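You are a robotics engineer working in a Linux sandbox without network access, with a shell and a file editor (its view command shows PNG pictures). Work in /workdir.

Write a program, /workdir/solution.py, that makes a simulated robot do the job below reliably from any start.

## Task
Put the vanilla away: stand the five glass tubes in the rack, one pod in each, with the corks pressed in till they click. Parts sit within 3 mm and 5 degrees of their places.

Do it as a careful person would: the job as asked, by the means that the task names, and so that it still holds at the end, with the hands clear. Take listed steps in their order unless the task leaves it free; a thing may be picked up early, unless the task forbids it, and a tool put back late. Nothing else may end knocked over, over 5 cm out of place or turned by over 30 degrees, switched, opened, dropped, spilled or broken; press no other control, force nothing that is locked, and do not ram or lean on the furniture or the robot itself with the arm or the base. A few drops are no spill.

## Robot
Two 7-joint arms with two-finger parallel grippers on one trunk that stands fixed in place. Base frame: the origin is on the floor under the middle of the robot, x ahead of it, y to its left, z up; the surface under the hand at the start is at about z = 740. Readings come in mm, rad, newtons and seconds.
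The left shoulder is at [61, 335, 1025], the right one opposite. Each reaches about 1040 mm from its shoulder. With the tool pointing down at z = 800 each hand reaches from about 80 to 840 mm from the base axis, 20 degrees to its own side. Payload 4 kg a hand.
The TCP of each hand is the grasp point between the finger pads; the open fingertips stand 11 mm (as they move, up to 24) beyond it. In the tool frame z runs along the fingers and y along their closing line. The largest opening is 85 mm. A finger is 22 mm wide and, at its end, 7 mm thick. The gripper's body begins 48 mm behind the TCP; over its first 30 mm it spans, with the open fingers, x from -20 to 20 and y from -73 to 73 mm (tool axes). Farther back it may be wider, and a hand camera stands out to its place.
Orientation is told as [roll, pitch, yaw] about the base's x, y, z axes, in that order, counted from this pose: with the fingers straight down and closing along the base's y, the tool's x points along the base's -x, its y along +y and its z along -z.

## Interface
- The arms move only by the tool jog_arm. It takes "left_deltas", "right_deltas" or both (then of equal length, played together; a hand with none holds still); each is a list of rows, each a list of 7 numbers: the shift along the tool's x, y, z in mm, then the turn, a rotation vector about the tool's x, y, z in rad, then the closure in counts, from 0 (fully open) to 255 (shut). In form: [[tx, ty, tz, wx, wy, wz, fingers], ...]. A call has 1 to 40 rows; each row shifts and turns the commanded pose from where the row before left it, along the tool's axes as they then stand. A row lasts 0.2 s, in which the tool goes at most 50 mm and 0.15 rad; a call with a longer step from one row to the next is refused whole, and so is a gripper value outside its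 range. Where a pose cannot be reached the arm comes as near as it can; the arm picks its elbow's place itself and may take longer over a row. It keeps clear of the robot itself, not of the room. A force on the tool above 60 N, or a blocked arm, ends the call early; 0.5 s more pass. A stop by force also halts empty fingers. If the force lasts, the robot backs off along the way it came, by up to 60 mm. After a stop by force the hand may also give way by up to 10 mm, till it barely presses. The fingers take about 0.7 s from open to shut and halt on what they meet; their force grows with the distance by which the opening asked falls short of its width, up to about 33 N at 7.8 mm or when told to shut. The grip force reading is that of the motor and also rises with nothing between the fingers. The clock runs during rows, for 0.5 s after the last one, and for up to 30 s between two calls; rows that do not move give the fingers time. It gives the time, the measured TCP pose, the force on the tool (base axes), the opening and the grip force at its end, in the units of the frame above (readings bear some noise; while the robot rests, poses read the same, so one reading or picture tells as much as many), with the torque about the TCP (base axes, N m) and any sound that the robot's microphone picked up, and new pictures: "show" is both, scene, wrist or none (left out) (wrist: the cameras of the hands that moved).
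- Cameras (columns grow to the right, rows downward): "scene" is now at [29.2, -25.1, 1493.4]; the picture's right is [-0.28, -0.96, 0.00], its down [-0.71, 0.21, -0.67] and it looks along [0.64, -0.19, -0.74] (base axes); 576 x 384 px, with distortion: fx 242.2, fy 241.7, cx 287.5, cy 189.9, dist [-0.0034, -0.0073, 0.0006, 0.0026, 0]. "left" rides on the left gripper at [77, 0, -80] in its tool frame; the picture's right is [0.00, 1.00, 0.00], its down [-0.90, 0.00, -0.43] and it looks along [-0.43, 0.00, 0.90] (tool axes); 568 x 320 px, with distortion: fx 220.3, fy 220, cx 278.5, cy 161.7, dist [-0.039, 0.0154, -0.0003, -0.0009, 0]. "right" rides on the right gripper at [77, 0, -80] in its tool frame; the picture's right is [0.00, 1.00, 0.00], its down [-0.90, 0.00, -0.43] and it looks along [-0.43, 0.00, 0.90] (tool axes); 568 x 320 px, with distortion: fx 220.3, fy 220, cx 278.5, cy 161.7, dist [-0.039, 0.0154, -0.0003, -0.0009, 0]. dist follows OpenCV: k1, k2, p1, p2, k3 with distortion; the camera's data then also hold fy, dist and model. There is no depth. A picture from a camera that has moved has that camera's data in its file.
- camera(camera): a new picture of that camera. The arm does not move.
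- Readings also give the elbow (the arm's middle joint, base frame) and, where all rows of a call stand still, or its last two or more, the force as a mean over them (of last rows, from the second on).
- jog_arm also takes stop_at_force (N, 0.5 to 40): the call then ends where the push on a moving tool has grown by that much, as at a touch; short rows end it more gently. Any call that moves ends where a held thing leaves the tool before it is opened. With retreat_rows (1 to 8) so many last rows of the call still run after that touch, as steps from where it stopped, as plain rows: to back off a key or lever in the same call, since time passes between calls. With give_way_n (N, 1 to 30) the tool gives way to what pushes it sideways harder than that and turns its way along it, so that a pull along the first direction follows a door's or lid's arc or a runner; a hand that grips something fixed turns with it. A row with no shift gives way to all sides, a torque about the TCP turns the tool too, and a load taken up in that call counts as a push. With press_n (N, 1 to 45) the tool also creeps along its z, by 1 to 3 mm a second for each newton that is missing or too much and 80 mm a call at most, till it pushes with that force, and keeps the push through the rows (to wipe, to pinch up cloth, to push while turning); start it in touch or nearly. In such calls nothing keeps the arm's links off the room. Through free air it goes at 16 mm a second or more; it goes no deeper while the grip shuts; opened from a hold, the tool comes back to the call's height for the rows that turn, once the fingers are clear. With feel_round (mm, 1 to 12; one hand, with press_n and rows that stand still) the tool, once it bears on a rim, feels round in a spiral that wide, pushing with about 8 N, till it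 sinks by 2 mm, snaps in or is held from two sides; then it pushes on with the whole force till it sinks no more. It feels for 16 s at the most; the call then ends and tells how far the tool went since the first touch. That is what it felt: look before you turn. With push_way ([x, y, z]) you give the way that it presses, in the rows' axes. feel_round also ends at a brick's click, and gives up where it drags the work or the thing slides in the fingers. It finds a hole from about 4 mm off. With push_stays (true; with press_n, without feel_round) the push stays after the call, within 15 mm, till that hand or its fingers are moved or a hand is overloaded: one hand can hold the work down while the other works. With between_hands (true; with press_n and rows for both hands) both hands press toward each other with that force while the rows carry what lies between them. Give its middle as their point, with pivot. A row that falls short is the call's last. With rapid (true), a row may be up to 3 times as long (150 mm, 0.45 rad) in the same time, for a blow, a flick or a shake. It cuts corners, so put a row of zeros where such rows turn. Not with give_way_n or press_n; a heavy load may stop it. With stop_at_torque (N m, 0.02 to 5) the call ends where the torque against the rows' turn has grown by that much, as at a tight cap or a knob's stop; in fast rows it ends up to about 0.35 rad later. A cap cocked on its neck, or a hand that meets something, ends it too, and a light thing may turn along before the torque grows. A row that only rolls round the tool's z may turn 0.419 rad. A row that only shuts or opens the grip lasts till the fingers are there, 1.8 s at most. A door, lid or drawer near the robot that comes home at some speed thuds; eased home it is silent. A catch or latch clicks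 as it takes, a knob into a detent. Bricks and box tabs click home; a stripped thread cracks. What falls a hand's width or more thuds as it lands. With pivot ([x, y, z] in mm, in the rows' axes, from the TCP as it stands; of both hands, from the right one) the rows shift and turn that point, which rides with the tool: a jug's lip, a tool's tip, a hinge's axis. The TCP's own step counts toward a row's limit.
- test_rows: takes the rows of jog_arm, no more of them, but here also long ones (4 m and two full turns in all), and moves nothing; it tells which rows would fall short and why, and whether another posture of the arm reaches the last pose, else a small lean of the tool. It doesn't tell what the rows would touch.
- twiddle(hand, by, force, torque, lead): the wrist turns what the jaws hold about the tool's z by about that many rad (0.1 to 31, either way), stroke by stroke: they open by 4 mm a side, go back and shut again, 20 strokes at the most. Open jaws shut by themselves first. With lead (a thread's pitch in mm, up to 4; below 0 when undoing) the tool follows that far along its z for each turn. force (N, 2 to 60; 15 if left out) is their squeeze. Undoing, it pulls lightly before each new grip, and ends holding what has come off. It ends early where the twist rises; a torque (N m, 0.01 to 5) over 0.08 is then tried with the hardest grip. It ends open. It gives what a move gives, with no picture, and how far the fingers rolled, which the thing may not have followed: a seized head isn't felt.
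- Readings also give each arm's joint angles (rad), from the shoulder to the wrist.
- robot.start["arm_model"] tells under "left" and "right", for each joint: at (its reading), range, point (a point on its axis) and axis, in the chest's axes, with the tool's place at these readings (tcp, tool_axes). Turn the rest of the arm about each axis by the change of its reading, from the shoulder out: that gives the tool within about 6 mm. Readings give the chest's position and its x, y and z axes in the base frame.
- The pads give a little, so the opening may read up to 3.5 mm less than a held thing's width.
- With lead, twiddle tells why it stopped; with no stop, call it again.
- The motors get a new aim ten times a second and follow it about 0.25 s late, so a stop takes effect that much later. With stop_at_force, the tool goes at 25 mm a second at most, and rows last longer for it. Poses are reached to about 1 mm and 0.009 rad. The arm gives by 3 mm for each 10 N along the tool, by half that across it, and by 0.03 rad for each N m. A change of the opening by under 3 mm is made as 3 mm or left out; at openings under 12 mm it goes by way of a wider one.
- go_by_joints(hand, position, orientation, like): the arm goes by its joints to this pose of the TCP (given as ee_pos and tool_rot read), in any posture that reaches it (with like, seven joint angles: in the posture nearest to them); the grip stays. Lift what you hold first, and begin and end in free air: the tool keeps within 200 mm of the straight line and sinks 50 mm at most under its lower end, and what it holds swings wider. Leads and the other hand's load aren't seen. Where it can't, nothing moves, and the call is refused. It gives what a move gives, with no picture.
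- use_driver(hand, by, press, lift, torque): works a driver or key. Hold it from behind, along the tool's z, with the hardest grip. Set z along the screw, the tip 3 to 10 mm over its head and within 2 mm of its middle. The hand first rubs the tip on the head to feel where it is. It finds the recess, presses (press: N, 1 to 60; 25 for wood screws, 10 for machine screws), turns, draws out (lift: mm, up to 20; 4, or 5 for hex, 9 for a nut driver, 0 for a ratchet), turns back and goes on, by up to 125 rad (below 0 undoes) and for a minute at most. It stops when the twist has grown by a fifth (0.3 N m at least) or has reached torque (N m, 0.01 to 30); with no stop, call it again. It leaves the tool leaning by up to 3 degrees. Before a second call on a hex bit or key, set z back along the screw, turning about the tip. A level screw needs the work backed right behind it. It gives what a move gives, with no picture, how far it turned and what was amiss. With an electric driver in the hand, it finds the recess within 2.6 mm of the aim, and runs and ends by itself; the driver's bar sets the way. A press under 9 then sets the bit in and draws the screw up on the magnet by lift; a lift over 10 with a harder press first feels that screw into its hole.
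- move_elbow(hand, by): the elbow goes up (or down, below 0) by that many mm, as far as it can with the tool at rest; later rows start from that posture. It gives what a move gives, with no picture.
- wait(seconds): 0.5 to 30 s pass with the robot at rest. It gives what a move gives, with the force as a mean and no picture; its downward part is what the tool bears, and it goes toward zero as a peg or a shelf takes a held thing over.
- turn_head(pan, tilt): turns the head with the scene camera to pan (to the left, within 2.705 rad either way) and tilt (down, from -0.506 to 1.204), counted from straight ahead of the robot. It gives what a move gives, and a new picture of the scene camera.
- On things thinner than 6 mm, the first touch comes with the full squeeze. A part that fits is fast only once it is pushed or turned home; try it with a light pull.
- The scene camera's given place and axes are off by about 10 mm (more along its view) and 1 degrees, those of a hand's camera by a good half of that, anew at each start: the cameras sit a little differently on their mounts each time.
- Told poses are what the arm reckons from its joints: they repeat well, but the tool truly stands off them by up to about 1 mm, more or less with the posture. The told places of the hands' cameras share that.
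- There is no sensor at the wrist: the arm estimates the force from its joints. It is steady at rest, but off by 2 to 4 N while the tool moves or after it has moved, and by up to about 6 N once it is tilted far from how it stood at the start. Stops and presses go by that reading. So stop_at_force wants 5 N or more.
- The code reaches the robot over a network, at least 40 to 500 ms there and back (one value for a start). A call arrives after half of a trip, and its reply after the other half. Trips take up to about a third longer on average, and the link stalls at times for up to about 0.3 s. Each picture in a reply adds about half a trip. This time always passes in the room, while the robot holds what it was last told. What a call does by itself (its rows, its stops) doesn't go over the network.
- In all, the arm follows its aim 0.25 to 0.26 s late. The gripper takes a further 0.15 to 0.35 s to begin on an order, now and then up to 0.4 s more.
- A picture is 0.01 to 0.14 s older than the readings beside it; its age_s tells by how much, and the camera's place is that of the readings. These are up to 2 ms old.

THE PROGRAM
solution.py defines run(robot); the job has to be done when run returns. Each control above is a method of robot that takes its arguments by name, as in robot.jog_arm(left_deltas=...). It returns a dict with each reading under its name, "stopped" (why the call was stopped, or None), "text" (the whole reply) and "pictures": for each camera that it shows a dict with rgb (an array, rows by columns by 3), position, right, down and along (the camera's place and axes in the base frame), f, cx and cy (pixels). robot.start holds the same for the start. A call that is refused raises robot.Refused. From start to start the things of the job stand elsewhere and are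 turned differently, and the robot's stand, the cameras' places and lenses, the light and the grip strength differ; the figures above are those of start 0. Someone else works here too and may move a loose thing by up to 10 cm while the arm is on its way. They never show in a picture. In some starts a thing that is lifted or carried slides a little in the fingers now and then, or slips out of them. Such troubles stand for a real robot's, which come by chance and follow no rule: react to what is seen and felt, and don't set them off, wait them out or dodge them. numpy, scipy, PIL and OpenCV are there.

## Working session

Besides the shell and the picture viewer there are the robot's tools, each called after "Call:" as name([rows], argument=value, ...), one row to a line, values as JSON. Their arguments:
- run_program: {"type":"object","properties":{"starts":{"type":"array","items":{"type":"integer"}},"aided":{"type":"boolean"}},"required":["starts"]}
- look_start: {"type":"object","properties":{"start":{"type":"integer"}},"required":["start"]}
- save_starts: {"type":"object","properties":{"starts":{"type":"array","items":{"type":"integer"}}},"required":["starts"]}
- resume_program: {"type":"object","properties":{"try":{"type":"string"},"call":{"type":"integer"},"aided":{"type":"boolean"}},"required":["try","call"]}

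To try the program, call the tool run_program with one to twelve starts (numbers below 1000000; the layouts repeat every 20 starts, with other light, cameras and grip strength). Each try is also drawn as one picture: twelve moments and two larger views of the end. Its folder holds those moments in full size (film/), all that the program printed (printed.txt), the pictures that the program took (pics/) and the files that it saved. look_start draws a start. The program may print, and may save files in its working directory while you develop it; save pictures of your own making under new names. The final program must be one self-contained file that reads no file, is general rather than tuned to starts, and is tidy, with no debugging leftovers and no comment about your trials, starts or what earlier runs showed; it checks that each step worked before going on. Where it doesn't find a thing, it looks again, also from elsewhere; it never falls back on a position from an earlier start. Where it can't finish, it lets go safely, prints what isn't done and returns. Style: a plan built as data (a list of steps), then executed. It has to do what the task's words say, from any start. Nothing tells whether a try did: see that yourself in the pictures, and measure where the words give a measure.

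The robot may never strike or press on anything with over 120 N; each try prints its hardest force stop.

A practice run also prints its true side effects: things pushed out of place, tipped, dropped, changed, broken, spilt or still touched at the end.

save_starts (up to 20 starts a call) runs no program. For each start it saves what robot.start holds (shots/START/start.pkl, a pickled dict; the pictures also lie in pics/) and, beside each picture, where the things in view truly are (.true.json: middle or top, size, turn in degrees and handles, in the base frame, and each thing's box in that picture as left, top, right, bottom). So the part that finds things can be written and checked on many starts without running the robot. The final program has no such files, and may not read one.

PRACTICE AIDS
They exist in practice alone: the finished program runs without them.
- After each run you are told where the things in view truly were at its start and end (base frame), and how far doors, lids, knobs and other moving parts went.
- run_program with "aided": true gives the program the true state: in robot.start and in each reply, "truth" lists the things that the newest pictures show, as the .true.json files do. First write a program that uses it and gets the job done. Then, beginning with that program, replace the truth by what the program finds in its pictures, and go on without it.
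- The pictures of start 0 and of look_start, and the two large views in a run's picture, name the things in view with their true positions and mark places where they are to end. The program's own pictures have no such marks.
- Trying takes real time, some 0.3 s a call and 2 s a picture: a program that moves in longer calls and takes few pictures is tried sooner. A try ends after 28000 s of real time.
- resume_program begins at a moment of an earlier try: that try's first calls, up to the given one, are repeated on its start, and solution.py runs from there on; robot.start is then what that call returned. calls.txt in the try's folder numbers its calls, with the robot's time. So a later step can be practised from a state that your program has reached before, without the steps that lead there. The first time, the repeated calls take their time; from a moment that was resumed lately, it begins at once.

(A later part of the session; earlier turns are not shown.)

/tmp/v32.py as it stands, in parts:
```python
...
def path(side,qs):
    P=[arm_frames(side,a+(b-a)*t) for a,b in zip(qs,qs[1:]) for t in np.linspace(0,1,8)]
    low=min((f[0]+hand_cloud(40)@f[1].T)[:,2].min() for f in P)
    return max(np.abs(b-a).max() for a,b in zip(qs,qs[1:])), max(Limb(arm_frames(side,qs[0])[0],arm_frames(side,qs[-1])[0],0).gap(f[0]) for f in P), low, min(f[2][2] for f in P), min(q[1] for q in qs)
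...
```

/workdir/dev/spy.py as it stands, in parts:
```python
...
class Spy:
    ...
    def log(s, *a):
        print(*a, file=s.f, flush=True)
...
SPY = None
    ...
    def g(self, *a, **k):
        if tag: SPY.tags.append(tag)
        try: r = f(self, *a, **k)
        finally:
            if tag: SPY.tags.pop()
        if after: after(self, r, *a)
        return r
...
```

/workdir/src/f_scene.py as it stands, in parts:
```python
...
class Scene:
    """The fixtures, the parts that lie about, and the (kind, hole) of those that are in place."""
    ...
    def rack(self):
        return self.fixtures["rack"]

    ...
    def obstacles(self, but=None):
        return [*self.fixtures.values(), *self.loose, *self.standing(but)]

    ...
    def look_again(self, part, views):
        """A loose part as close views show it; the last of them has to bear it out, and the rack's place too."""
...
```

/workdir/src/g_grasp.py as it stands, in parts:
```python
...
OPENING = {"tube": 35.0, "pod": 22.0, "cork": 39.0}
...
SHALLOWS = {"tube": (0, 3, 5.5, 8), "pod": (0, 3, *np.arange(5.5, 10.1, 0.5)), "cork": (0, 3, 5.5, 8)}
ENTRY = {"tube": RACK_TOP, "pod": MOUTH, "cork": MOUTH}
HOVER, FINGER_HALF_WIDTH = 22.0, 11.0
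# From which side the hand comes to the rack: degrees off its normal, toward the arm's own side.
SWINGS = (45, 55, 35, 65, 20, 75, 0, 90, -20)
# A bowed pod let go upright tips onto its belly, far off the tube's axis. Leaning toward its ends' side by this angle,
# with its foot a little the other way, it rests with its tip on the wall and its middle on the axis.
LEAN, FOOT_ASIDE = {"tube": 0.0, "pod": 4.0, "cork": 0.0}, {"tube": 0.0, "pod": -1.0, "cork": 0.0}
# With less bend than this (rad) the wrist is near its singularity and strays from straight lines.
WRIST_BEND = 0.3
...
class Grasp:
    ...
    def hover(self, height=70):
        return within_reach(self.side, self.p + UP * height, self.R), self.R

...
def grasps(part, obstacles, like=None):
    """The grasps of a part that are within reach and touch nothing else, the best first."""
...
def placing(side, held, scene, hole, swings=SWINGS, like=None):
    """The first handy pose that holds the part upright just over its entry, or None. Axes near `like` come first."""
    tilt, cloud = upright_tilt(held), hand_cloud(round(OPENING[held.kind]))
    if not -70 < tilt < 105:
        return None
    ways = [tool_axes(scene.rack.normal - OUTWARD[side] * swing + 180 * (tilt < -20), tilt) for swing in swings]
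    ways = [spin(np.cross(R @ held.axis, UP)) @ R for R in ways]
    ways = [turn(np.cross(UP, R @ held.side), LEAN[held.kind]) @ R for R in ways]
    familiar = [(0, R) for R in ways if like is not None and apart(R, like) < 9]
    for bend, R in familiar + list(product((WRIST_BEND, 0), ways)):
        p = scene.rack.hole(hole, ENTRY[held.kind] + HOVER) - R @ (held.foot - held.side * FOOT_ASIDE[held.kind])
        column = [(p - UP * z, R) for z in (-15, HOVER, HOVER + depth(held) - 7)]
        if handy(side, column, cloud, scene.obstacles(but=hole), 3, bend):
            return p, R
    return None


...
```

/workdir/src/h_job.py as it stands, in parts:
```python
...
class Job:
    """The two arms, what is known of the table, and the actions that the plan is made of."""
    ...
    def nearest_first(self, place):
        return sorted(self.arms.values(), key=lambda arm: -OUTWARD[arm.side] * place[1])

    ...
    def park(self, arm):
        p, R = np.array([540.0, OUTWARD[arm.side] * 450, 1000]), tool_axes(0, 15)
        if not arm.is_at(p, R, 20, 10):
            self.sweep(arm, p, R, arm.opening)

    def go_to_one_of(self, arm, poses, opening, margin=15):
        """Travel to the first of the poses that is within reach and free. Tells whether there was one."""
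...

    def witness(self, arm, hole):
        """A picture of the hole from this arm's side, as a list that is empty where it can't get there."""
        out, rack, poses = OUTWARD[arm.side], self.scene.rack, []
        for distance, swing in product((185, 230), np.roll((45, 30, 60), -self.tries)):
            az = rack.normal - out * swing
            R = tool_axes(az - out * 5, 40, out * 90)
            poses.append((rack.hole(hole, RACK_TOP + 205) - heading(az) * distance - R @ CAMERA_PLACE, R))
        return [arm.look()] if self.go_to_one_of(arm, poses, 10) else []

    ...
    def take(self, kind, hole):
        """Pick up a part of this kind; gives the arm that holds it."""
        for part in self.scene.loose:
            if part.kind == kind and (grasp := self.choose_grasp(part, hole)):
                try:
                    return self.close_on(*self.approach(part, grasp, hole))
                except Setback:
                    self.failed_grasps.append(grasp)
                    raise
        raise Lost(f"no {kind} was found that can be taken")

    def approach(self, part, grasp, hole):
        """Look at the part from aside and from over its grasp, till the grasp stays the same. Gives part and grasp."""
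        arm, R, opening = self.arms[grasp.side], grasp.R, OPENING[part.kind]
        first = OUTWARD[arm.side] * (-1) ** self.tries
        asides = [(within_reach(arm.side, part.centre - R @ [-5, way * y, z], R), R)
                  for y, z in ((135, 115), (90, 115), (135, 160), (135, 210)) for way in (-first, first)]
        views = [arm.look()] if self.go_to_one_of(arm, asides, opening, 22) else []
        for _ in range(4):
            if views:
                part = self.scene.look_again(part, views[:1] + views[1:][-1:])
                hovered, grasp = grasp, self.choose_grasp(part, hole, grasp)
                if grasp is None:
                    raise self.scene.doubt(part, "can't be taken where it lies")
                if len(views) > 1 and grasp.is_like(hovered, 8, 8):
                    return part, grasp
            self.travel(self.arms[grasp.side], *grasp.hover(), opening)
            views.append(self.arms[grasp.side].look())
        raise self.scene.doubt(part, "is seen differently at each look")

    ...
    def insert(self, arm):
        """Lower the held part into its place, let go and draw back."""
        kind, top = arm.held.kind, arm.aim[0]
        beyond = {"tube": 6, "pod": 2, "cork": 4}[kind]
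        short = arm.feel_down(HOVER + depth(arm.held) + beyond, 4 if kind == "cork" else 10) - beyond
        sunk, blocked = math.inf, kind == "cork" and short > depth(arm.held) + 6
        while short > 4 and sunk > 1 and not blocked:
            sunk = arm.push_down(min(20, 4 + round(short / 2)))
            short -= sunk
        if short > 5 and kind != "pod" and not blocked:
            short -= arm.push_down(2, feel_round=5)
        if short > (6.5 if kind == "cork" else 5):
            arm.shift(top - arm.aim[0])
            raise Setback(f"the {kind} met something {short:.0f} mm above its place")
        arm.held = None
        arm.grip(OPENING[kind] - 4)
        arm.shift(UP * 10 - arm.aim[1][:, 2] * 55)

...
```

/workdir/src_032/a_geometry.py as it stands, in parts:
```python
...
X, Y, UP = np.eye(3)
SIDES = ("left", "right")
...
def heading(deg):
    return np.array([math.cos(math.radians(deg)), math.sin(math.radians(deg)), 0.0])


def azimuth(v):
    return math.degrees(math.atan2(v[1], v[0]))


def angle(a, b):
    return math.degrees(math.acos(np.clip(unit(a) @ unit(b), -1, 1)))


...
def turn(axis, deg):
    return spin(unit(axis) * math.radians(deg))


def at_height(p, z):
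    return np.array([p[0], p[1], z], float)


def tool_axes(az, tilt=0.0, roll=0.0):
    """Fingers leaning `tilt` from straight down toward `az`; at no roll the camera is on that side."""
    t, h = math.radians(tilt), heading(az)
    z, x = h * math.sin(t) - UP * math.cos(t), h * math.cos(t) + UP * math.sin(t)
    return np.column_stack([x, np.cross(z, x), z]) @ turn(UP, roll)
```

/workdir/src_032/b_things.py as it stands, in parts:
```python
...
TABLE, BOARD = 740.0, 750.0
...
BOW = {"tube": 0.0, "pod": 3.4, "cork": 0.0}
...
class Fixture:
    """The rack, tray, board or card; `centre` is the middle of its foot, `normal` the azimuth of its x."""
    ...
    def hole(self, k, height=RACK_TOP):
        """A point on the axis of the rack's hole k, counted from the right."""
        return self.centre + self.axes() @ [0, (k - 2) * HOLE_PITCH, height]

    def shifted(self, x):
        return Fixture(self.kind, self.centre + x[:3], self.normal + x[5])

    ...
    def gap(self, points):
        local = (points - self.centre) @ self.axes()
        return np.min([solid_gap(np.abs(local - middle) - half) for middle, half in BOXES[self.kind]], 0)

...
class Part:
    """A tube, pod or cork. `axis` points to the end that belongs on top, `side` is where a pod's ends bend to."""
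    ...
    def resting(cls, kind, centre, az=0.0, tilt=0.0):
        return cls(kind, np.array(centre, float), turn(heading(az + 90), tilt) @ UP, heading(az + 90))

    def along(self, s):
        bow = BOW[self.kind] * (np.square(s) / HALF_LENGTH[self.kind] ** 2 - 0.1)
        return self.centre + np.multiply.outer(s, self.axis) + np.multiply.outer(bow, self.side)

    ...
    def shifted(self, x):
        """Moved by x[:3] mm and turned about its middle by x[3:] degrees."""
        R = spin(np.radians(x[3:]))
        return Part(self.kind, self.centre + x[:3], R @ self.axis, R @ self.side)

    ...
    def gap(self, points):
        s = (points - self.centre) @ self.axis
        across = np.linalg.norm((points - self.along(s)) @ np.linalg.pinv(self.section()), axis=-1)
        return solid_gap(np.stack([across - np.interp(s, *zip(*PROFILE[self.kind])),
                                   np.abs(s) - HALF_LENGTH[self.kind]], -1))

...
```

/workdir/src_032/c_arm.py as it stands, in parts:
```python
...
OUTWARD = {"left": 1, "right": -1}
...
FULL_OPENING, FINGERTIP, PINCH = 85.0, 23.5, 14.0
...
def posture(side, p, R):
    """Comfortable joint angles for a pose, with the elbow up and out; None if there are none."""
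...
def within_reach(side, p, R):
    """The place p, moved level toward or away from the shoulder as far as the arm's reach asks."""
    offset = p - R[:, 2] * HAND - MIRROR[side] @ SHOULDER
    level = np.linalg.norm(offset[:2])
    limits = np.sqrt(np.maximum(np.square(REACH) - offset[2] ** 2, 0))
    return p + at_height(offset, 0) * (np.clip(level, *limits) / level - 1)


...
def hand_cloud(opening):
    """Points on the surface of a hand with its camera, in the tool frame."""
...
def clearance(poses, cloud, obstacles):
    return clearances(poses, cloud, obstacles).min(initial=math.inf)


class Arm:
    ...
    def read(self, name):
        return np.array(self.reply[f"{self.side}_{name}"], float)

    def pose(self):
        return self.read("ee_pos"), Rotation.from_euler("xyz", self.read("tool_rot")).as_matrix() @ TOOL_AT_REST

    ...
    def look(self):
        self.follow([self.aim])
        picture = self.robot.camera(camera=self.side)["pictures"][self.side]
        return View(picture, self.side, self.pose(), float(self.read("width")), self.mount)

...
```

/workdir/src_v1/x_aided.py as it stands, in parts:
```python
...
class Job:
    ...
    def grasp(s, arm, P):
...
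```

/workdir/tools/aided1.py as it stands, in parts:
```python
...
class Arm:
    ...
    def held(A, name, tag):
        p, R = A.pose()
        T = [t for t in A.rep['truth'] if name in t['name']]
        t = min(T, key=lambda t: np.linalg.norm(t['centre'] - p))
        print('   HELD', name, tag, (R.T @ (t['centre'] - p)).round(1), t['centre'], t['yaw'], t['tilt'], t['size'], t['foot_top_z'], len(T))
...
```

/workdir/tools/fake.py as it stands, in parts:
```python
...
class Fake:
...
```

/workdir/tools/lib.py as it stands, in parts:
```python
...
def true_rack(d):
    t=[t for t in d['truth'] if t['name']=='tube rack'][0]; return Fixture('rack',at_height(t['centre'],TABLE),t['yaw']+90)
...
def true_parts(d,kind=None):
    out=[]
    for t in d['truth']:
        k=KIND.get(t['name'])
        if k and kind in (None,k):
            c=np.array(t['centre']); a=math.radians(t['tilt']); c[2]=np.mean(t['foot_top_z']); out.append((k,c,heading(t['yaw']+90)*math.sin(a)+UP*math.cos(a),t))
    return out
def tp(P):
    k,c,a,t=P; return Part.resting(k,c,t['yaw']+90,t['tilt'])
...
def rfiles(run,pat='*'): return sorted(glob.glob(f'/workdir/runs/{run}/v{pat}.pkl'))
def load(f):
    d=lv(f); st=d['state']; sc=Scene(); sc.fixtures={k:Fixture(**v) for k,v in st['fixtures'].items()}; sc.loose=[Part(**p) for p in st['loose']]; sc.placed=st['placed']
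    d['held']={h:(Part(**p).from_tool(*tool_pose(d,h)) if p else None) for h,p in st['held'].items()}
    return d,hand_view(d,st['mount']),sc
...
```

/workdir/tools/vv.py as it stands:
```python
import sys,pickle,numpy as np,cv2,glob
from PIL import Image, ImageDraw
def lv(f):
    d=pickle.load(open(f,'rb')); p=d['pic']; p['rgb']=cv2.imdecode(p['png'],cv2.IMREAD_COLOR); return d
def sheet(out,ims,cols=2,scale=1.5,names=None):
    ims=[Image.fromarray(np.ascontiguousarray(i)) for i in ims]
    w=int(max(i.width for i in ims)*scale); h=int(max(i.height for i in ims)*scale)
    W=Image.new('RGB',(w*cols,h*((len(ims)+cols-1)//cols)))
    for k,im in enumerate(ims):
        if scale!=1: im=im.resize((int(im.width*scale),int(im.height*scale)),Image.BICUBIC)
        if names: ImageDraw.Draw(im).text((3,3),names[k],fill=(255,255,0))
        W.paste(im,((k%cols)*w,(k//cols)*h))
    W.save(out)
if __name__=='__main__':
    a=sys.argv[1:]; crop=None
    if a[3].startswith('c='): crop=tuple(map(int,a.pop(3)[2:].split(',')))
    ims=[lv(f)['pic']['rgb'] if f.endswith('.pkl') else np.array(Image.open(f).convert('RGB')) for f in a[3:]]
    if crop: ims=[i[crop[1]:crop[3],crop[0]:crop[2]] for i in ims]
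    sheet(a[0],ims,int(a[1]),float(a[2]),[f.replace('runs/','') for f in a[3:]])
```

```bash
cd /workdir && cat > /tmp/stop.py <<'EOF'
exec(open('/workdir/tools/lib.py').read())
import re
for d in sorted(glob.glob('runs/034_start*'))+sorted(glob.glob('runs/022_start*')):
    L=open(d+'/log.txt').read().split('\n'); out=[]
    for i,l in enumerate(L):
        if l.startswith('FEEL insert pod'):
            m=re.match(r'\s+(\d+) .*?\[(.*?)\]',L[i-1]); n=int(m.group(1)); p=np.array(eval(m.group(2)))
            f=[f for f in rfiles(d[5:],'*lineup*') if int(os.path.basename(f)[1:5])<n][-1]
            dd,v,sc=load(f); R=v.pose[1]; hole=int(dd['state']['step'][-1])-1
            out.append((float(l.split()[-1]),d[5:],hole,round(p[2],1),'pitch %.1f roll %.1f swing %.0f'%(math.degrees(math.asin(R[2,2])),math.degrees(math.asin(R[2,1])),azimuth(R[:,2])-sc.rack.normal),'hole in tool',(R.T@(sc.rack.hole(hole,178)-p)).round(1),'x',R[2,0].round(0)))
    for o in out:
        if d.endswith('27') or o[0]>4.3 or o[0]<1.0: print(*o)
EOF
python /tmp/stop.py
```

```text
4.5 034_start24 4 931.1 pitch -0.3 roll 0.9 swing 45 hole in tool [-13.    0.3  13.5] x 1.0
5.6 034_start24 3 932.3 pitch -0.1 roll -0.3 swing 45 hole in tool [-14.3  -1.3  13.3] x 1.0
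4.4 034_start25 4 931.3 pitch -0.6 roll 0.9 swing 45 hole in tool [-13.2   1.6  15.2] x 1.0
4.7 034_start25 3 931.9 pitch -0.0 roll -0.2 swing 45 hole in tool [-13.9  -1.6  13.5] x 1.0
3.0 034_start27 4 930.5 pitch -0.6 roll 1.3 swing 45 hole in tool [-12.4  -0.7  13. ] x 1.0
3.9 034_start27 3 930.8 pitch -0.3 roll 2.1 swing 45 hole in tool [-12.8   2.7  13.7] x 1.0
4.0 034_start27 2 931.4 pitch 0.1 roll 1.1 swing 45 hole in tool [-13.4   0.4  13.8] x 1.0
8.4 034_start27 1 935.1 pitch -0.1 roll -0.3 swing 65 hole in tool [-17.1  -2.9  14. ] x 1.0
7.9 034_start27 1 934.9 pitch 0.0 roll -0.3 swing 65 hole in tool [-16.9  -1.5  14.1] x 1.0
8.0 034_start27 1 935.1 pitch 0.1 roll -0.3 swing 65 hole in tool [-17.1  -3.2  13.6] x 1.0
7.6 034_start27 1 934.7 pitch -0.1 roll -0.8 swing 65 hole in tool [-16.7  -1.8  14.6] x 1.0
7.6 034_start27 1 934.7 pitch -0.3 roll -0.4 swing 65 hole in tool [-16.6  -1.9  14.1] x 1.0
7.8 034_start27 1 934.5 pitch -0.2 roll -0.3 swing 65 hole in tool [-16.5  -1.9  14.4] x 1.0
8.0 034_start27 1 935.1 pitch 0.4 roll -0.4 swing 65 hole in tool [-17.2  -1.7  13.8] x 1.0
7.9 034_start27 1 934.6 pitch 0.0 roll 0.0 swing 65 hole in tool [-16.6  -2.6  15. ] x 1.0
2.7 034_start27 0 930.0 pitch -0.4 roll 3.2 swing 20 hole in tool [-11.9   1.2  19.9] x 1.0
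4.4 034_start28 3 931.5 pitch -0.0 roll -0.2 swing 45 hole in tool [-13.5  -3.   14.2] x 1.0
4.4 034_start30 1 931.7 pitch -0.1 roll 3.0 swing 55 hole in tool [-13.8   1.   13.9] x 1.0
0.5 022_start81 4 927.6 pitch 0.4 roll 2.1 swing 45 hole in tool [-9.6 -3.1 14.9] x 1.0
0.8 022_start81 3 927.6 pitch 0.0 roll 2.0 swing 45 hole in tool [-9.5 -3.4 14.3] x 1.0
0.2 022_start81 2 926.9 pitch -0.3 roll 2.4 swing 45 hole in tool [-8.7 -2.3 13.8] x 1.0
0.9 022_start81 1 927.7 pitch 0.2 roll 2.2 swing 45 hole in tool [-9.7 -2.4 14.1] x 1.0
-0.2 022_start81 0 926.6 pitch 0.0 roll 2.4 swing 45 hole in tool [-8.5 -1.7 14.1] x 1.0
6.7 022_start87 1 933.7 pitch -0.7 roll 2.2 swing 65 hole in tool [-15.4  -2.8  13.3] x 1.0
5.4 022_start90 1 932.9 pitch 0.1 roll 2.3 swing 55 hole in tool [-14.9  -2.2  14.2] x 1.0
5.0 022_start92 1 932.1 pitch -0.3 roll 2.1 swing 55 hole in tool [-13.9  -2.4  14.7] x 1.0
```

```bash
cd /workdir && grep -l "insert.*HEARD.*thud" runs/*/log.txt | head; grep -h "insert.*HEARD.*thud" runs/*/log.txt | cut -c1-170 | head -20; grep -n "FEEL insert pod drop.*left 6.7" -B1 -A5 runs/022_start87/log.txt | cut -c1-200; grep -rl thud runs/00*/printed.txt | head; grep -n "heard\|TROUBLE\|STOCK cork" runs/034_start24/log.txt | cut -c1-150; grep -n "HEARD" runs/034_start24/log.txt | cut -c1-200
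```

```text
runs/011_start31/log.txt
runs/022_start92/log.txt
runs/029_start0/log.txt
  253 421.3 jog r insert 1 [554.6, 86.1, 929.9] w 18.1 F [-0.7, 2.8, -0.5] [0.28, 1.11, -0.44, 2.17, 0.28, -1.55, 0.46]  HEARD thud
  358 572.5 jog r insert 1 [530.0, -98.1, 933.0] w 18.0 F [-5.0, 2.9, 4.8] [-0.73, 1.42, -0.94, 2.35, 0.85, -0.9, 0.89]  HEARD thud
  128 1513.0 jog r insert 1 [618.9, -139.9, 946.6] w 34.6 F [-1.2, 0.7, 2.9] [-0.24, 0.89, -1.09, 1.26, 0.73, 1.23, 0.3]  HEARD thud
538-  367 679.1 jog r insert 11 [531.7, -9.2, 933.7] w 7.6 F [-3.3, 0.8, 2.7] [-0.12, 1.14, -0.52, 2.33, 0.67, -1.46, 0.58] stopped in row 11 (right hand): the force on the tool change 
539:FEEL insert pod drop 105.5 left 6.7
540-  368 681.2 jog r insert 6 [531.4, -9.8, 933.3] w 7.6 F [-3.4, 0.8, 8.9] [-0.12, 1.14, -0.52, 2.33, 0.67, -1.46, 0.58]  
541-PUSH pod 6 sank 0.4
542-  369 683.0 jog r insert 1 [531.3, -10.0, 933.4] w 18.1 F [-3.0, 1.2, 1.1] [-0.12, 1.14, -0.52, 2.34, 0.67, -1.46, 0.58]  
543-  370 684.4 jog r insert 2 [497.2, -52.4, 939.3] w 18.1 F [-2.6, 1.3, 0.0] [-0.21, 1.15, -0.47, 2.47, 0.78, -1.54, 0.64]  
544-  371 685.4 jog l witness 1 [536.6, 148.5, 972.7] w 10.5 F [2.5, -2.2, -0.9] [-0.75, 0.68, -1.17, 1.89, 0.14, 0.49, 2.4]  
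runs/005_start0/printed.txt
runs/006_start0/printed.txt
runs/008_start10/printed.txt
runs/008_start12/printed.txt
runs/008_start3/printed.txt
runs/008_start5/printed.txt
runs/008_start8/printed.txt
161:STOCK cork [ 548.6 -300.6  763.8] 0
162:STOCK cork [ 583.5 -388.5  753.3] 0
163:STOCK cork [449.9  13.6 753.4] 0
164:STOCK cork [ 427.9 -399.1  753.9] 0
165:STOCK cork [ 653.1 -104.5  753.3] 0
827:TROUBLE Lost the cork slipped out of the left hand
909:STOCK cork [ 427.7 -399.1  753.9] 0
910:STOCK cork [ 652.2 -106.3  753.5] 0
911:STOCK cork [459.8 371.6 753. ] 0
1027:TROUBLE Lost no cork was found that can be taken
1105:STOCK cork [ 653.2 -105.6  753.1] 0
1106:TROUBLE Lost no cork was found that can be taken
1176:STOCK cork [ 652.5 -102.3  752.9] 0
741:  504 714.2 jog r press 1 [605.2, -21.3, 959.1] w 0.0 F [1.3, -0.1, 21.7] [0.06, 0.64, -0.68, 1.51, 0.52, 0.69, -0.2]  HEARD snap
794:  543 772.7 jog l press 1 [609.4, 22.2, 958.9] w 0.0 F [-1.9, 1.5, 18.3] [-0.01, 0.68, -0.73, 1.46, 0.43, 0.72, 0.13]  HEARD snap
826:  565 800.0 jog l lineup 12 [528.3, 43.4, 982.8] w 0.0 F [-2.5, -1.3, -0.3] [0.38, 0.55, -0.46, 1.41, 0.5, 1.13, -0.52] stopped in row 8 (left hand): the held thing left the tool;  HEARD thud
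958:  662 948.4 jog l press 1 [614.8, 69.6, 958.8] w 0.0 F [-2.8, 1.6, 20.4] [-0.22, 0.74, -0.96, 1.5, 0.61, 0.78, 0.07]  HEARD snap
1023:  713 1020.3 jog l press 1 [619.1, 117.4, 959.0] w 0.0 F [-2.5, 0.8, 18.5] [-0.28, 0.69, -0.87, 1.53, 0.44, 0.74, 0.27]  HEARD snap
1240:  876 1290.4 jog l press 1 [625.3, 166.4, 959.0] w 0.0 F [-1.8, 1.9, 19.9] [-0.11, 0.55, -0.37, 1.56, -0.14, 0.72, 0.81]  HEARD snap
```

View /workdir/runs/034_start24/film.png

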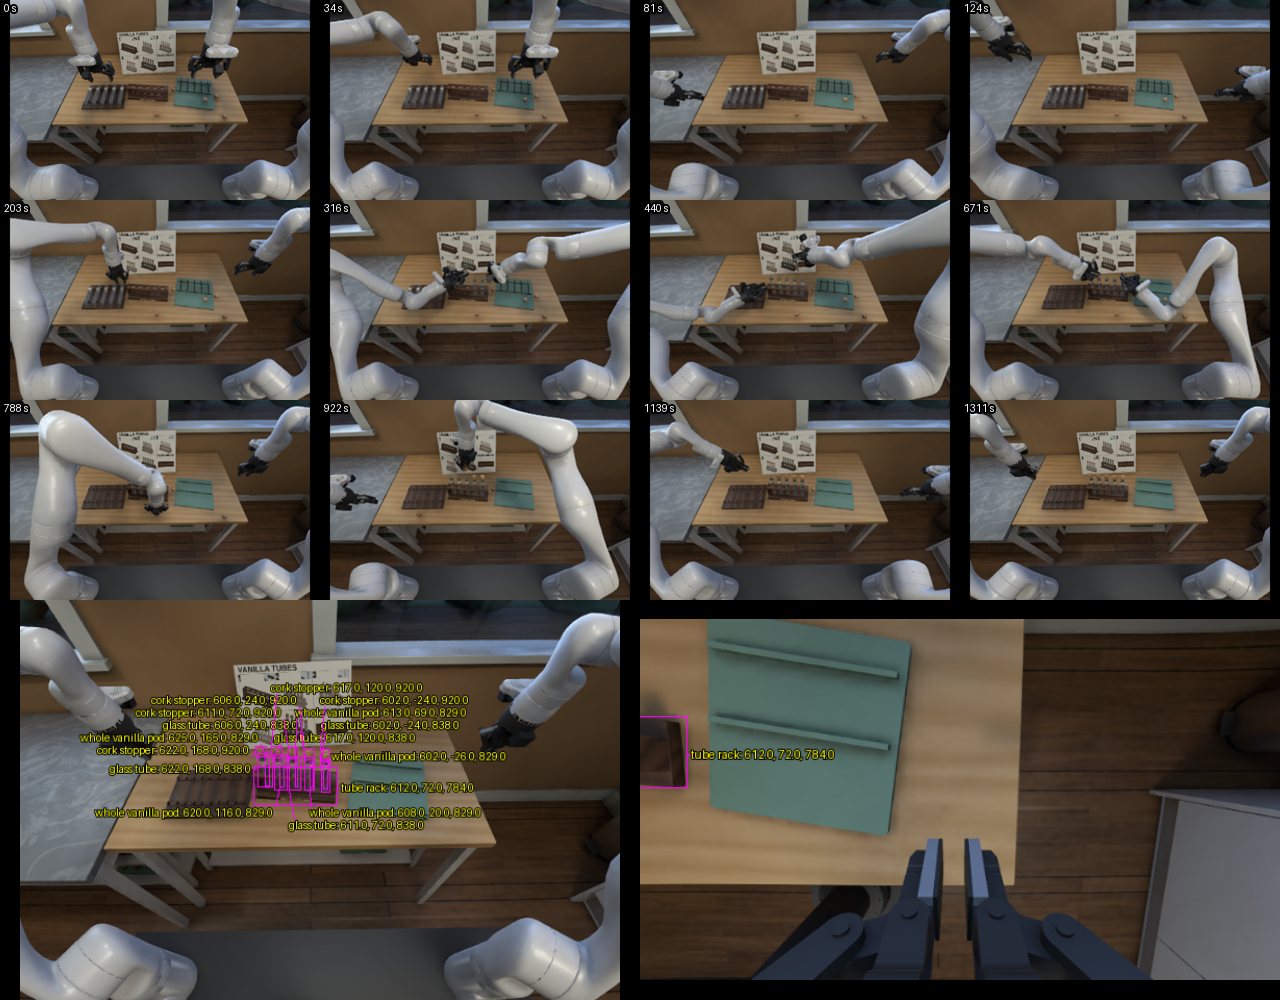

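```bash
cd /workdir && cat > /tmp/ck.py <<'EOF'
exec(open('/workdir/tools/lib.py').read())
fs=rfiles('034_start24')
for n in (720,780,840):
    f=[f for f in fs if int(os.path.basename(f)[1:5])>=n][0]
    d,v,sc=load(f); print(os.path.basename(f),sorted(sc.placed),{k:(t.centre.round(1).tolist(),round(t.normal,1)) for k,t in sc.fixtures.items()})
    for P in sc.loose:
        t=time.time(); G=grasps(P,sc.obstacles()); print(P.kind,P.centre,P.axis,len(G),'%.1fs'%(time.time()-t),[(g.side,round(azimuth(g.R[:,0])),round(angle(g.R[:,2],-UP)),round(g.p[2],1)) for g in G])
        near=[t for t in sc.obstacles() if t is not P and t.gap(P.centre)<220]
        shut=hand_cloud(13); cloud=np.vstack([hand_cloud(39),shut[shut[:,2]>0]])
        if n==720:
          for tilt in (0,12,25,35,45):
            row=[]
            for bank in range(-180,180,15):
                R=turn(UP,bank)@tool_axes(P.az,tilt); best=(-99,'')
                for sh in SHALLOWS['cork']:
                    p=P.along(6.0)-R[:,2]*PINCH+UP*sh
                    r=min((clearance([(p+UP*z,R) for z in (0,15,35,70)],cloud,[t]),t.kind[:2]) for t in near); best=max(best,r)
                ok=''.join(s[0] for s in SIDES if posture(s,p,R) is not None)
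                row.append(f'{bank}:{best[0]:.0f}{best[1]}{"" if best[0]<=.4 else "*"+ok}')
            print(tilt,' '.join(row))
EOF
python /tmp/ck.py
```

```text
v0722_witness_left.pkl [('cork', 0), ('cork', 1), ('cork', 2), ('cork', 3), ('pod', 0), ('pod', 1), ('pod', 2), ('pod', 3), ('pod', 4), ('tube', 0), ('tube', 1), ('tube', 2), ('tube', 3), ('tube', 4)] {'rack': ([612.0, 71.9, 740.0], np.float64(-6.0)), 'table': ([748.3, 60.6, 740.0], np.float64(-0.0)), 'board': ([630.1, -245.5, 740.0], np.float64(-9.6)), 'tray': ([607.9, 370.0, 740.0], np.float64(0.1)), 'card': ([838.1, 80.0, 740.0], np.float64(3.0))}
cork [ 652.21 -106.26  753.46] [ 0. -0. -1.] 0 0.4s []
0 -180:-3bo -165:-3bo -150:-3bo -135:-3bo -120:-3bo -105:-2bo -90:-3bo -75:-3bo -60:-3bo -45:-3bo -30:-3bo -15:-3bo 0:-3bo 15:-3bo 30:-3bo 45:-3bo 60:-3bo 75:-2bo 90:-5co 105:-4bo 120:-8co 135:-6co 150:-7co 165:-3bo
12 -180:-4bo -165:-4bo -150:-3bo -135:-3bo -120:-3ra -105:-2bo -90:-2bo -75:-2bo -60:-3bo -45:-4bo -30:-4bo -15:-4bo 0:-4bo 15:-4bo 30:-4bo 45:-3bo 60:-3bo 75:-0bo 90:-2bo 105:-3bo 120:-4bo 135:-4bo 150:-4bo 165:-4bo
25 -180:-3bo -165:-3bo -150:-3bo -135:-3bo -120:-3ra -105:-5ra -90:-5co -75:-5tu -60:-7tu -45:-9tu -30:-6co -15:-3bo 0:-4bo 15:-5ra 30:-3bo 45:-3bo 60:-3bo 75:0bo 90:-2bo 105:-3bo 120:-3bo 135:-3bo 150:-3bo 165:-4bo
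35 -180:-4bo -165:-4bo -150:-4bo -135:-2bo -120:-3bo -105:-5ra -90:-6tu -75:-11tu -60:-8tu -45:-9tu -30:-7tu -15:-4bo 0:-4bo 15:-5ra 30:-4bo 45:-4bo 60:-4bo 75:1bo*r 90:-0bo 105:-4bo 120:-4bo 135:-4bo 150:-4bo 165:-4bo
45 -180:-4bo -165:-4bo -150:-4bo -135:-1bo -120:-1bo -105:-7tu -90:-11tu -75:-10tu -60:-11tu -45:-9tu -30:-10tu -15:-8tu 0:-4ra 15:-4bo 30:-4bo 45:-3bo 60:-3bo 75:-1bo 90:-1bo 105:-3bo 120:-3bo 135:-4bo 150:-4bo 165:-4bo
v0782_witness_left.pkl [('cork', 0), ('cork', 1), ('cork', 2), ('cork', 3), ('pod', 0), ('pod', 1), ('pod', 2), ('pod', 3), ('pod', 4), ('tube', 0), ('tube', 1), ('tube', 2), ('tube', 3), ('tube', 4)] {'rack': ([612.5, 71.8, 740.0], np.float64(-6.0)), 'table': ([748.5, 60.4, 740.0], np.float64(-0.0)), 'board': ([629.8, -245.5, 740.0], np.float64(-9.5)), 'tray': ([606.6, 370.0, 740.0], np.float64(0.1)), 'card': ([838.0, 73.0, 740.0], np.float64(3.0))}
cork [ 653.16 -105.58  753.07] [ 0. -0. -1.] 0 0.5s []
v0858_witness_left.pkl [('cork', 0), ('cork', 1), ('cork', 2), ('cork', 3), ('pod', 0), ('pod', 1), ('pod', 2), ('pod', 3), ('pod', 4), ('tube', 0), ('tube', 1), ('tube', 2), ('tube', 3), ('tube', 4)] {'rack': ([612.2, 71.7, 740.0], np.float64(-6.2)), 'table': ([748.5, 60.3, 740.0], np.float64(-0.0)), 'board': ([629.8, -245.4, 740.0], np.float64(-9.6)), 'tray': ([606.6, 369.6, 740.0], np.float64(0.1)), 'card': ([837.9, 74.5, 740.0], np.float64(3.0))}
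```

```bash
cd /workdir && grep -n "FIT find_parts cork" runs/034_start24/log.txt | grep " -10[0-9]\." | cut -c1-120; grep -n "FIT look_again cork" runs/034_start24/log.txt | tail -3 | cut -c1-160; sed -n 1,25p tools/fake.py; cat > /tmp/ck2.py <<'EOF'
import warnings; warnings.simplefilter('ignore')
exec(open('/workdir/tools/lib.py').read())
import fake
rng=np.random.default_rng(0)
for n in map(int,sys.argv[1:]):
    F=fake.Fake(n); d=dict(truth=F.T); P0=[tp(P) for P in true_parts(d)]; rack=true_rack(d)
    def mid(kind):
        Q=[P for P in P0 if P.kind==kind]; return at_height(np.mean([P.centre for P in Q],0),TABLE),Q[0].az
    c,a=mid('pod'); sc=Scene(); sc.fixtures=dict(rack=rack,table=Fixture('table',np.array([min(450,min(P.centre[0] for P in P0)-15)+350,0,TABLE]),0),tray=Fixture('tray',*mid('tube')),board=Fixture('board',c-heading(a)*41,a),card=Fixture('card',rack.centre+X*215,0))
    sc.placed={(k,h) for k in ('tube','pod','cork') for h in range(5)}-{('cork',4)}
    out=[]
    for P in P0:
        if P.kind!='cork': continue
        cnt=[]
        for i in range(4):
            Q=P.shifted(np.r_[rng.normal(0,1.0,2),0,0,0,0])
            if Q.axis[2]>.99: Q=Part.resting('cork',Q.centre,rng.uniform(-5,5))
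            sc.loose=[Q]; cnt.append(len(grasps(Q,sc.obstacles())))
        out.append(f'{P.centre[:2].round()} t{angle(P.axis,UP):.0f} {cnt}' if min(cnt)<8 else str(min(cnt)))
    print(n,' | '.join(out),flush=True)
EOF
nproc; (python /tmp/ck2.py 0 1 2 3 4 & python /tmp/ck2.py 5 6 7 8 9 & python /tmp/ck2.py 10 11 12 13 14 & python /tmp/ck2.py 15 16 17 18 19; wait) | sort -n
```

```text
138:FIT find_parts cork 0.20 [ 653.1 -104.5  753.3] tilt 180 
897:FIT find_parts cork 0.15 [ 652.2 -106.3  753.5] tilt 180 
1094:FIT find_parts cork 0.18 [ 653.2 -105.6  753.1] tilt 180 
1165:FIT find_parts cork 0.15 [ 652.5 -102.3  752.9] tilt 180 
971:FIT look_again cork 0.34 [457.4 374.1 753. ] tilt 67 err [-0.6  0.1  0. ] 126.4deg foot [ 20.  -12.4   0.5] (tilt 65)
1181:FIT look_again cork 0.32 [ 653.5 -102.4  753. ] tilt 67 err [-0.5  1.6 -0. ] 11.9deg foot [-3.3  1.9 -0.5] (tilt 69)
1187:FIT look_again cork 0.31 [ 654.2 -103.6  753.5] tilt 67 err [0.2 0.4 0.5] 10.7deg foot [-2.3  0.7  0.1] (tilt 69)
# kinematic stand-in for dry runs of the motion code (no physics)
import sys, json, pickle, numpy as np, os
sys.path.insert(0,'/workdir/tools'); import kin
from scipy.spatial.transform import Rotation as Rot
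R0=np.diag([-1.,1,-1])
class Refused(Exception): pass
class Fake:
    Refused=Refused
    def __init__(s,n):
        s.start=pickle.load(open(f'/workdir/shots/{n}/start.pkl','rb'))
        s.T=json.load(open(f'/workdir/shots/{n}/pics/000_scene.true.json'))['things']; s.start['truth']=json.loads(json.dumps(s.T))
        s.q={h:np.array(s.start[h+'_joint angles']) for h in ('left','right')}; s.cmd={h:list(kin.fk(h,s.q[h])[:2]) for h in s.q}; s.w={h:85. for h in s.q}; s.t=0; s.held={}
        for h in s.q: s.cmd[h]=[np.array(s.start[h+'_ee_pos']),Rot.from_euler('xyz',s.start[h+'_tool_rot']).as_matrix()@R0]
    def rep(s):
        r={'stopped':None,'time_s':round(s.t,1),'text':'','pictures':{}}
        for h in s.q:
            P,R,pts,_=kin.fk(h,s.q[h])
            r.update({h+'_ee_pos':P.round(1).tolist(),h+'_tool_rot':Rot.from_matrix(R@R0).as_euler('xyz').tolist(),h+'_width':s.w[h],h+'_grasp_force':0,h+'_wrist_force':[0,0,0],h+'_joint angles':s.q[h].tolist(),h+'_elbow':pts[3].tolist()})
            if h in s.held:
                t,c,a=s.held[h]; c=P+R@c; a=R@a; t['centre']=c.round(1).tolist(); t['tilt']=round(np.degrees(np.arccos(np.clip(a[2],-1,1)))); t['foot_top_z']=[c[2],c[2]]; t['yaw']=np.degrees(np.arctan2(a[1],a[0]))-90
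        r['truth']=json.loads(json.dumps(s.T)); return r
    def camera(s,camera): r=s.rep(); r['pictures']={camera:s.start['pictures'][camera]}; return r
    def jog_arm(s,**kw):
        h='left' if 'left_deltas' in kw else 'right'; rows=kw[h+'_deltas']; assert 1<=len(rows)<=40
        for r in rows:
2
0 38 | 26 | 20 | 41 | 33
1 34 | 42 | 24 | 24 | 23
2 48 | 12 | 38 | 24 | 26
3 26 | 41 | 22 | 13 | 40
4 27 | 25 | 24 | 48 | 19
5 24 | 23 | 27 | [ 720. -104.] t0 [8, 10, 10, 7] | 13
6 42 | 37 | 26 | 24 | 16
7 42 | 25 | 44 | 24 | 39
8 24 | 48 | 18 | 37 | 43
9 26 | 33 | 20 | 39 | 8
10 27 | 16 | 29 | 40 | 23
11 13 | 14 | 36 | 42 | 24
12 27 | 24 | 31 | 32 | 24
13 24 | 37 | 24 | [672. -88.] t0 [4, 3, 3, 3] | 39
14 48 | 14 | 38 | 48 | 44
15 24 | 36 | 36 | 44 | 26
16 44 | 46 | 32 | 30 | 24
17 25 | 41 | 12 | 24 | 20
18 27 | 22 | 46 | 26 | 24
19 24 | 16 | 21 | 24 | 36
```

```bash
cd /workdir && python - <<'EOF'
def sub(f,a,b):
    s=open(f).read(); assert s.count(a)==1,(f,a,s.count(a)); open(f,'w').write(s.replace(a,b))
g='src/g_grasp.py'; h='src/h_job.py'
sub(g,'''# A bowed pod let go upright tips onto its belly, far off the tube's axis. Leaning toward its ends' side by this angle,
# with its foot a little the other way, it rests with its tip on the wall and its middle on the axis.
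LEAN, FOOT_ASIDE = {"tube": 0.0, "pod": 4.0, "cork": 0.0}, {"tube": 0.0, "pod": -1.0, "cork": 0.0}
''','')
sub(g,'''    ways = [turn(np.cross(UP, R @ held.side), LEAN[held.kind]) @ R for R in ways]
''','')
sub(g,'''    for bend, R in familiar + list(product((WRIST_BEND, 0), ways)):
        p = scene.rack.hole(hole, ENTRY[held.kind] + HOVER) - R @ (held.foot - held.side * FOOT_ASIDE[held.kind])
''','''    lead = held.foot - held.side * BOW[held.kind] / 2  # with its bow centred, a pod slides in clear of the glass
    for bend, R in familiar + list(product((WRIST_BEND, 0), ways)):
        p = scene.rack.hole(hole, ENTRY[held.kind] + HOVER) - R @ lead
''')
sub(g,'''HOVER, FINGER_HALF_WIDTH = 22.0, 11.0
''','''# How far above its place a part may be let go; the hand with a pod can come to rest on the neighbouring tubes.
SHORTFALL = {"tube": 5.0, "pod": 13.0, "cork": 6.5}
HOVER, FINGER_HALF_WIDTH = 22.0, 11.0
''')
sub(h,'''        if short > (6.5 if kind == "cork" else 5):''','''        if short > SHORTFALL[kind]:''')
sub(h,'''        for part in self.scene.loose:
            if part.kind == kind and (grasp := self.choose_grasp(part, hole)):
''','''        for closer, part in product((False, True), [part for part in self.scene.loose if part.kind == kind]):
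            if closer:  # none offers a grasp, but from afar a part may seem to rest otherwise than it does
                views = self.glance(self.nearest_first(part.centre)[0], part, tool_axes(0, 12))
                part = self.scene.look_again(part, views) if views else part
            if grasp := self.choose_grasp(part, hole):
''')
sub(h,'''        arm, R, opening = self.arms[grasp.side], grasp.R, OPENING[part.kind]
        first = OUTWARD[arm.side] * (-1) ** self.tries
        asides = [(within_reach(arm.side, part.centre - R @ [-5, way * y, z], R), R)
                  for y, z in ((135, 115), (90, 115), (135, 160), (135, 210)) for way in (-first, first)]
        views = [arm.look()] if self.go_to_one_of(arm, asides, opening, 22) else []
''','''        views = self.glance(self.arms[grasp.side], part, grasp.R)
''')
sub(h,'''*grasp.hover(), opening)''','''*grasp.hover(), OPENING[part.kind])''')
sub(h,'''    def witness(self, arm, hole):''','''    def glance(self, arm, part, R):
        """A picture of a loose part from near and aside, as a list that is empty where the hand can't get there."""
        first = OUTWARD[arm.side] * (-1) ** self.tries
        asides = [(within_reach(arm.side, part.centre - R @ [-5, way * y, z], R), R)
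                  for y, z in ((135, 115), (90, 115), (135, 160), (135, 210)) for way in (-first, first)]
        return [arm.look()] if self.go_to_one_of(arm, asides, OPENING[part.kind], 22) else []

    def witness(self, arm, hole):''')
EOF
diff -r src_032 src; awk 'length>120' src/*.py
cat > dev/lean.py <<'EOF'
# ---- development only: pretend that no grasp is found till a part has been looked at from near
_glanced = set()
_cg, _gl = Job.choose_grasp, Job.glance
def choose_grasp(self, part, hole, like=None):
    if (part.kind, hole) in (('tube', 2), ('pod', 1), ('cork', 1), ('cork', 4)) and (part.kind, hole) not in _glanced and like is None:
        self.pending = (part.kind, hole); return None
    return _cg(self, part, hole, like)
def glance(self, arm, part, R):
    r = _gl(self, arm, part, R)
    if getattr(self, 'pending', None): _glanced.add(self.pending); SPY.log('GLANCED', self.pending, len(r)); self.pending = None
    return r
Job.choose_grasp, Job.glance = choose_grasp, glance
_put = Job.put
def put(self, kind, hole):
    if kind == 'pod': SPY.log('LEANSET', hole, 0, 1.7)
    return _put(self, kind, hole)
Job.put = put
_wd = Job.withdraw
def withdraw(self):
    _wd(self); arm = self.arms['right']; SPY.tags.append('end'); self.witness(arm, 2); SPY.tags.pop(); self.park(arm)
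Job.withdraw = withdraw
EOF
cat dev/spy_plain.py dev/lean.py > dev/spy.py && ./build.sh dev; sed -n 40,60p tools/dry.py
```

```text
diff -r src_032/f_scene.py src/f_scene.py
63c63
<     def find_fixture(self, views, kind):
---
>     def find_fixture(self, views, kind, strictness=1.0):
66c66
<         if support < SEEN[kind]:
---
>         if support < strictness * SEEN[kind]:
diff -r src_032/g_grasp.py src/g_grasp.py
10a11,12
> # How far above its place a part may be let go; the hand with a pod can come to rest on the neighbouring tubes.
> SHORTFALL = {"tube": 5.0, "pod": 13.0, "cork": 6.5}
41,42c43,44
<     tangent = unit(part.along(s + 1) - part.along(s - 1))
<     part = part.pivoted(s, spin(np.cross(tangent, unit(tangent * [1, 0, 1]))))
---
>     chord = unit(part.along(s) - part.along(0))
>     part = part.pivoted(s, spin(np.cross(chord, unit(chord * [1, 0, 1]))))
106a109
>     lead = held.foot - held.side * BOW[held.kind] / 2  # with its bow centred, a pod slides in clear of the glass
108c111
<         p = scene.rack.hole(hole, ENTRY[held.kind] + HOVER) - R @ held.foot
---
>         p = scene.rack.hole(hole, ENTRY[held.kind] + HOVER) - R @ lead
diff -r src_032/h_job.py src/h_job.py
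130c130
<         self.scene.find_fixture(views, "rack")
---
>         self.scene.find_fixture(views, "rack", 0.6)  # the views agree only roughly before the calibration
159a160,166
>     def glance(self, arm, part, R):
>         """A picture of a loose part from near and aside, as a list that is empty where the hand can't get there."""
>         first = OUTWARD[arm.side] * (-1) ** self.tries
>         asides = [(within_reach(arm.side, part.centre - R @ [-5, way * y, z], R), R)
>                   for y, z in ((135, 115), (90, 115), (135, 160), (135, 210)) for way in (-first, first)]
>         return [arm.look()] if self.go_to_one_of(arm, asides, OPENING[part.kind], 22) else []
> 
187,188c194,198
<         for part in self.scene.loose:
<             if part.kind == kind and (grasp := self.choose_grasp(part, hole)):
---
>         for closer, part in product((False, True), [part for part in self.scene.loose if part.kind == kind]):
>             if closer:  # none offers a grasp, but from afar a part may seem to rest otherwise than it does
>                 views = self.glance(self.nearest_first(part.centre)[0], part, tool_axes(0, 12))
>                 part = self.scene.look_again(part, views) if views else part
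>             if grasp := self.choose_grasp(part, hole):
198,202c208
<         arm, R, opening = self.arms[grasp.side], grasp.R, OPENING[part.kind]
<         first = OUTWARD[arm.side] * (-1) ** self.tries
<         asides = [(within_reach(arm.side, part.centre - R @ [-5, way * y, z], R), R)
<                   for y, z in ((135, 115), (90, 115), (135, 160), (135, 210)) for way in (-first, first)]
<         views = [arm.look()] if self.go_to_one_of(arm, asides, opening, 22) else []
---
>         views = self.glance(self.arms[grasp.side], part, grasp.R)
211c217
<             self.travel(self.arms[grasp.side], *grasp.hover(), opening)
---
>             self.travel(self.arms[grasp.side], *grasp.hover(), OPENING[part.kind])
265c271
<         if short > (6.5 if kind == "cork" else 5):
---
>         if short > SHORTFALL[kind]:
1708 /workdir/solution.py
    F.go_by_joints=g
    ja=F.jog_arm
    def j(**k):
        h='left' if 'left_deltas' in k else 'right'
        if k[h+'_deltas'][-1][6]==255 and h not in F.held and F.cmd[h][0][2]>850: k[h+'_deltas'][-1][6]=254
        return ja(**k)
    F.jog_arm=j
    t=time.time(); run(F); print(n,'sim %.0f'%F.t,'cpu %.0f'%(time.time()-t),'joints',cnt[0],' '.join(lg))
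FD=Arm.feel_down
for n in map(int,sys.argv[1:]): main(n)
```

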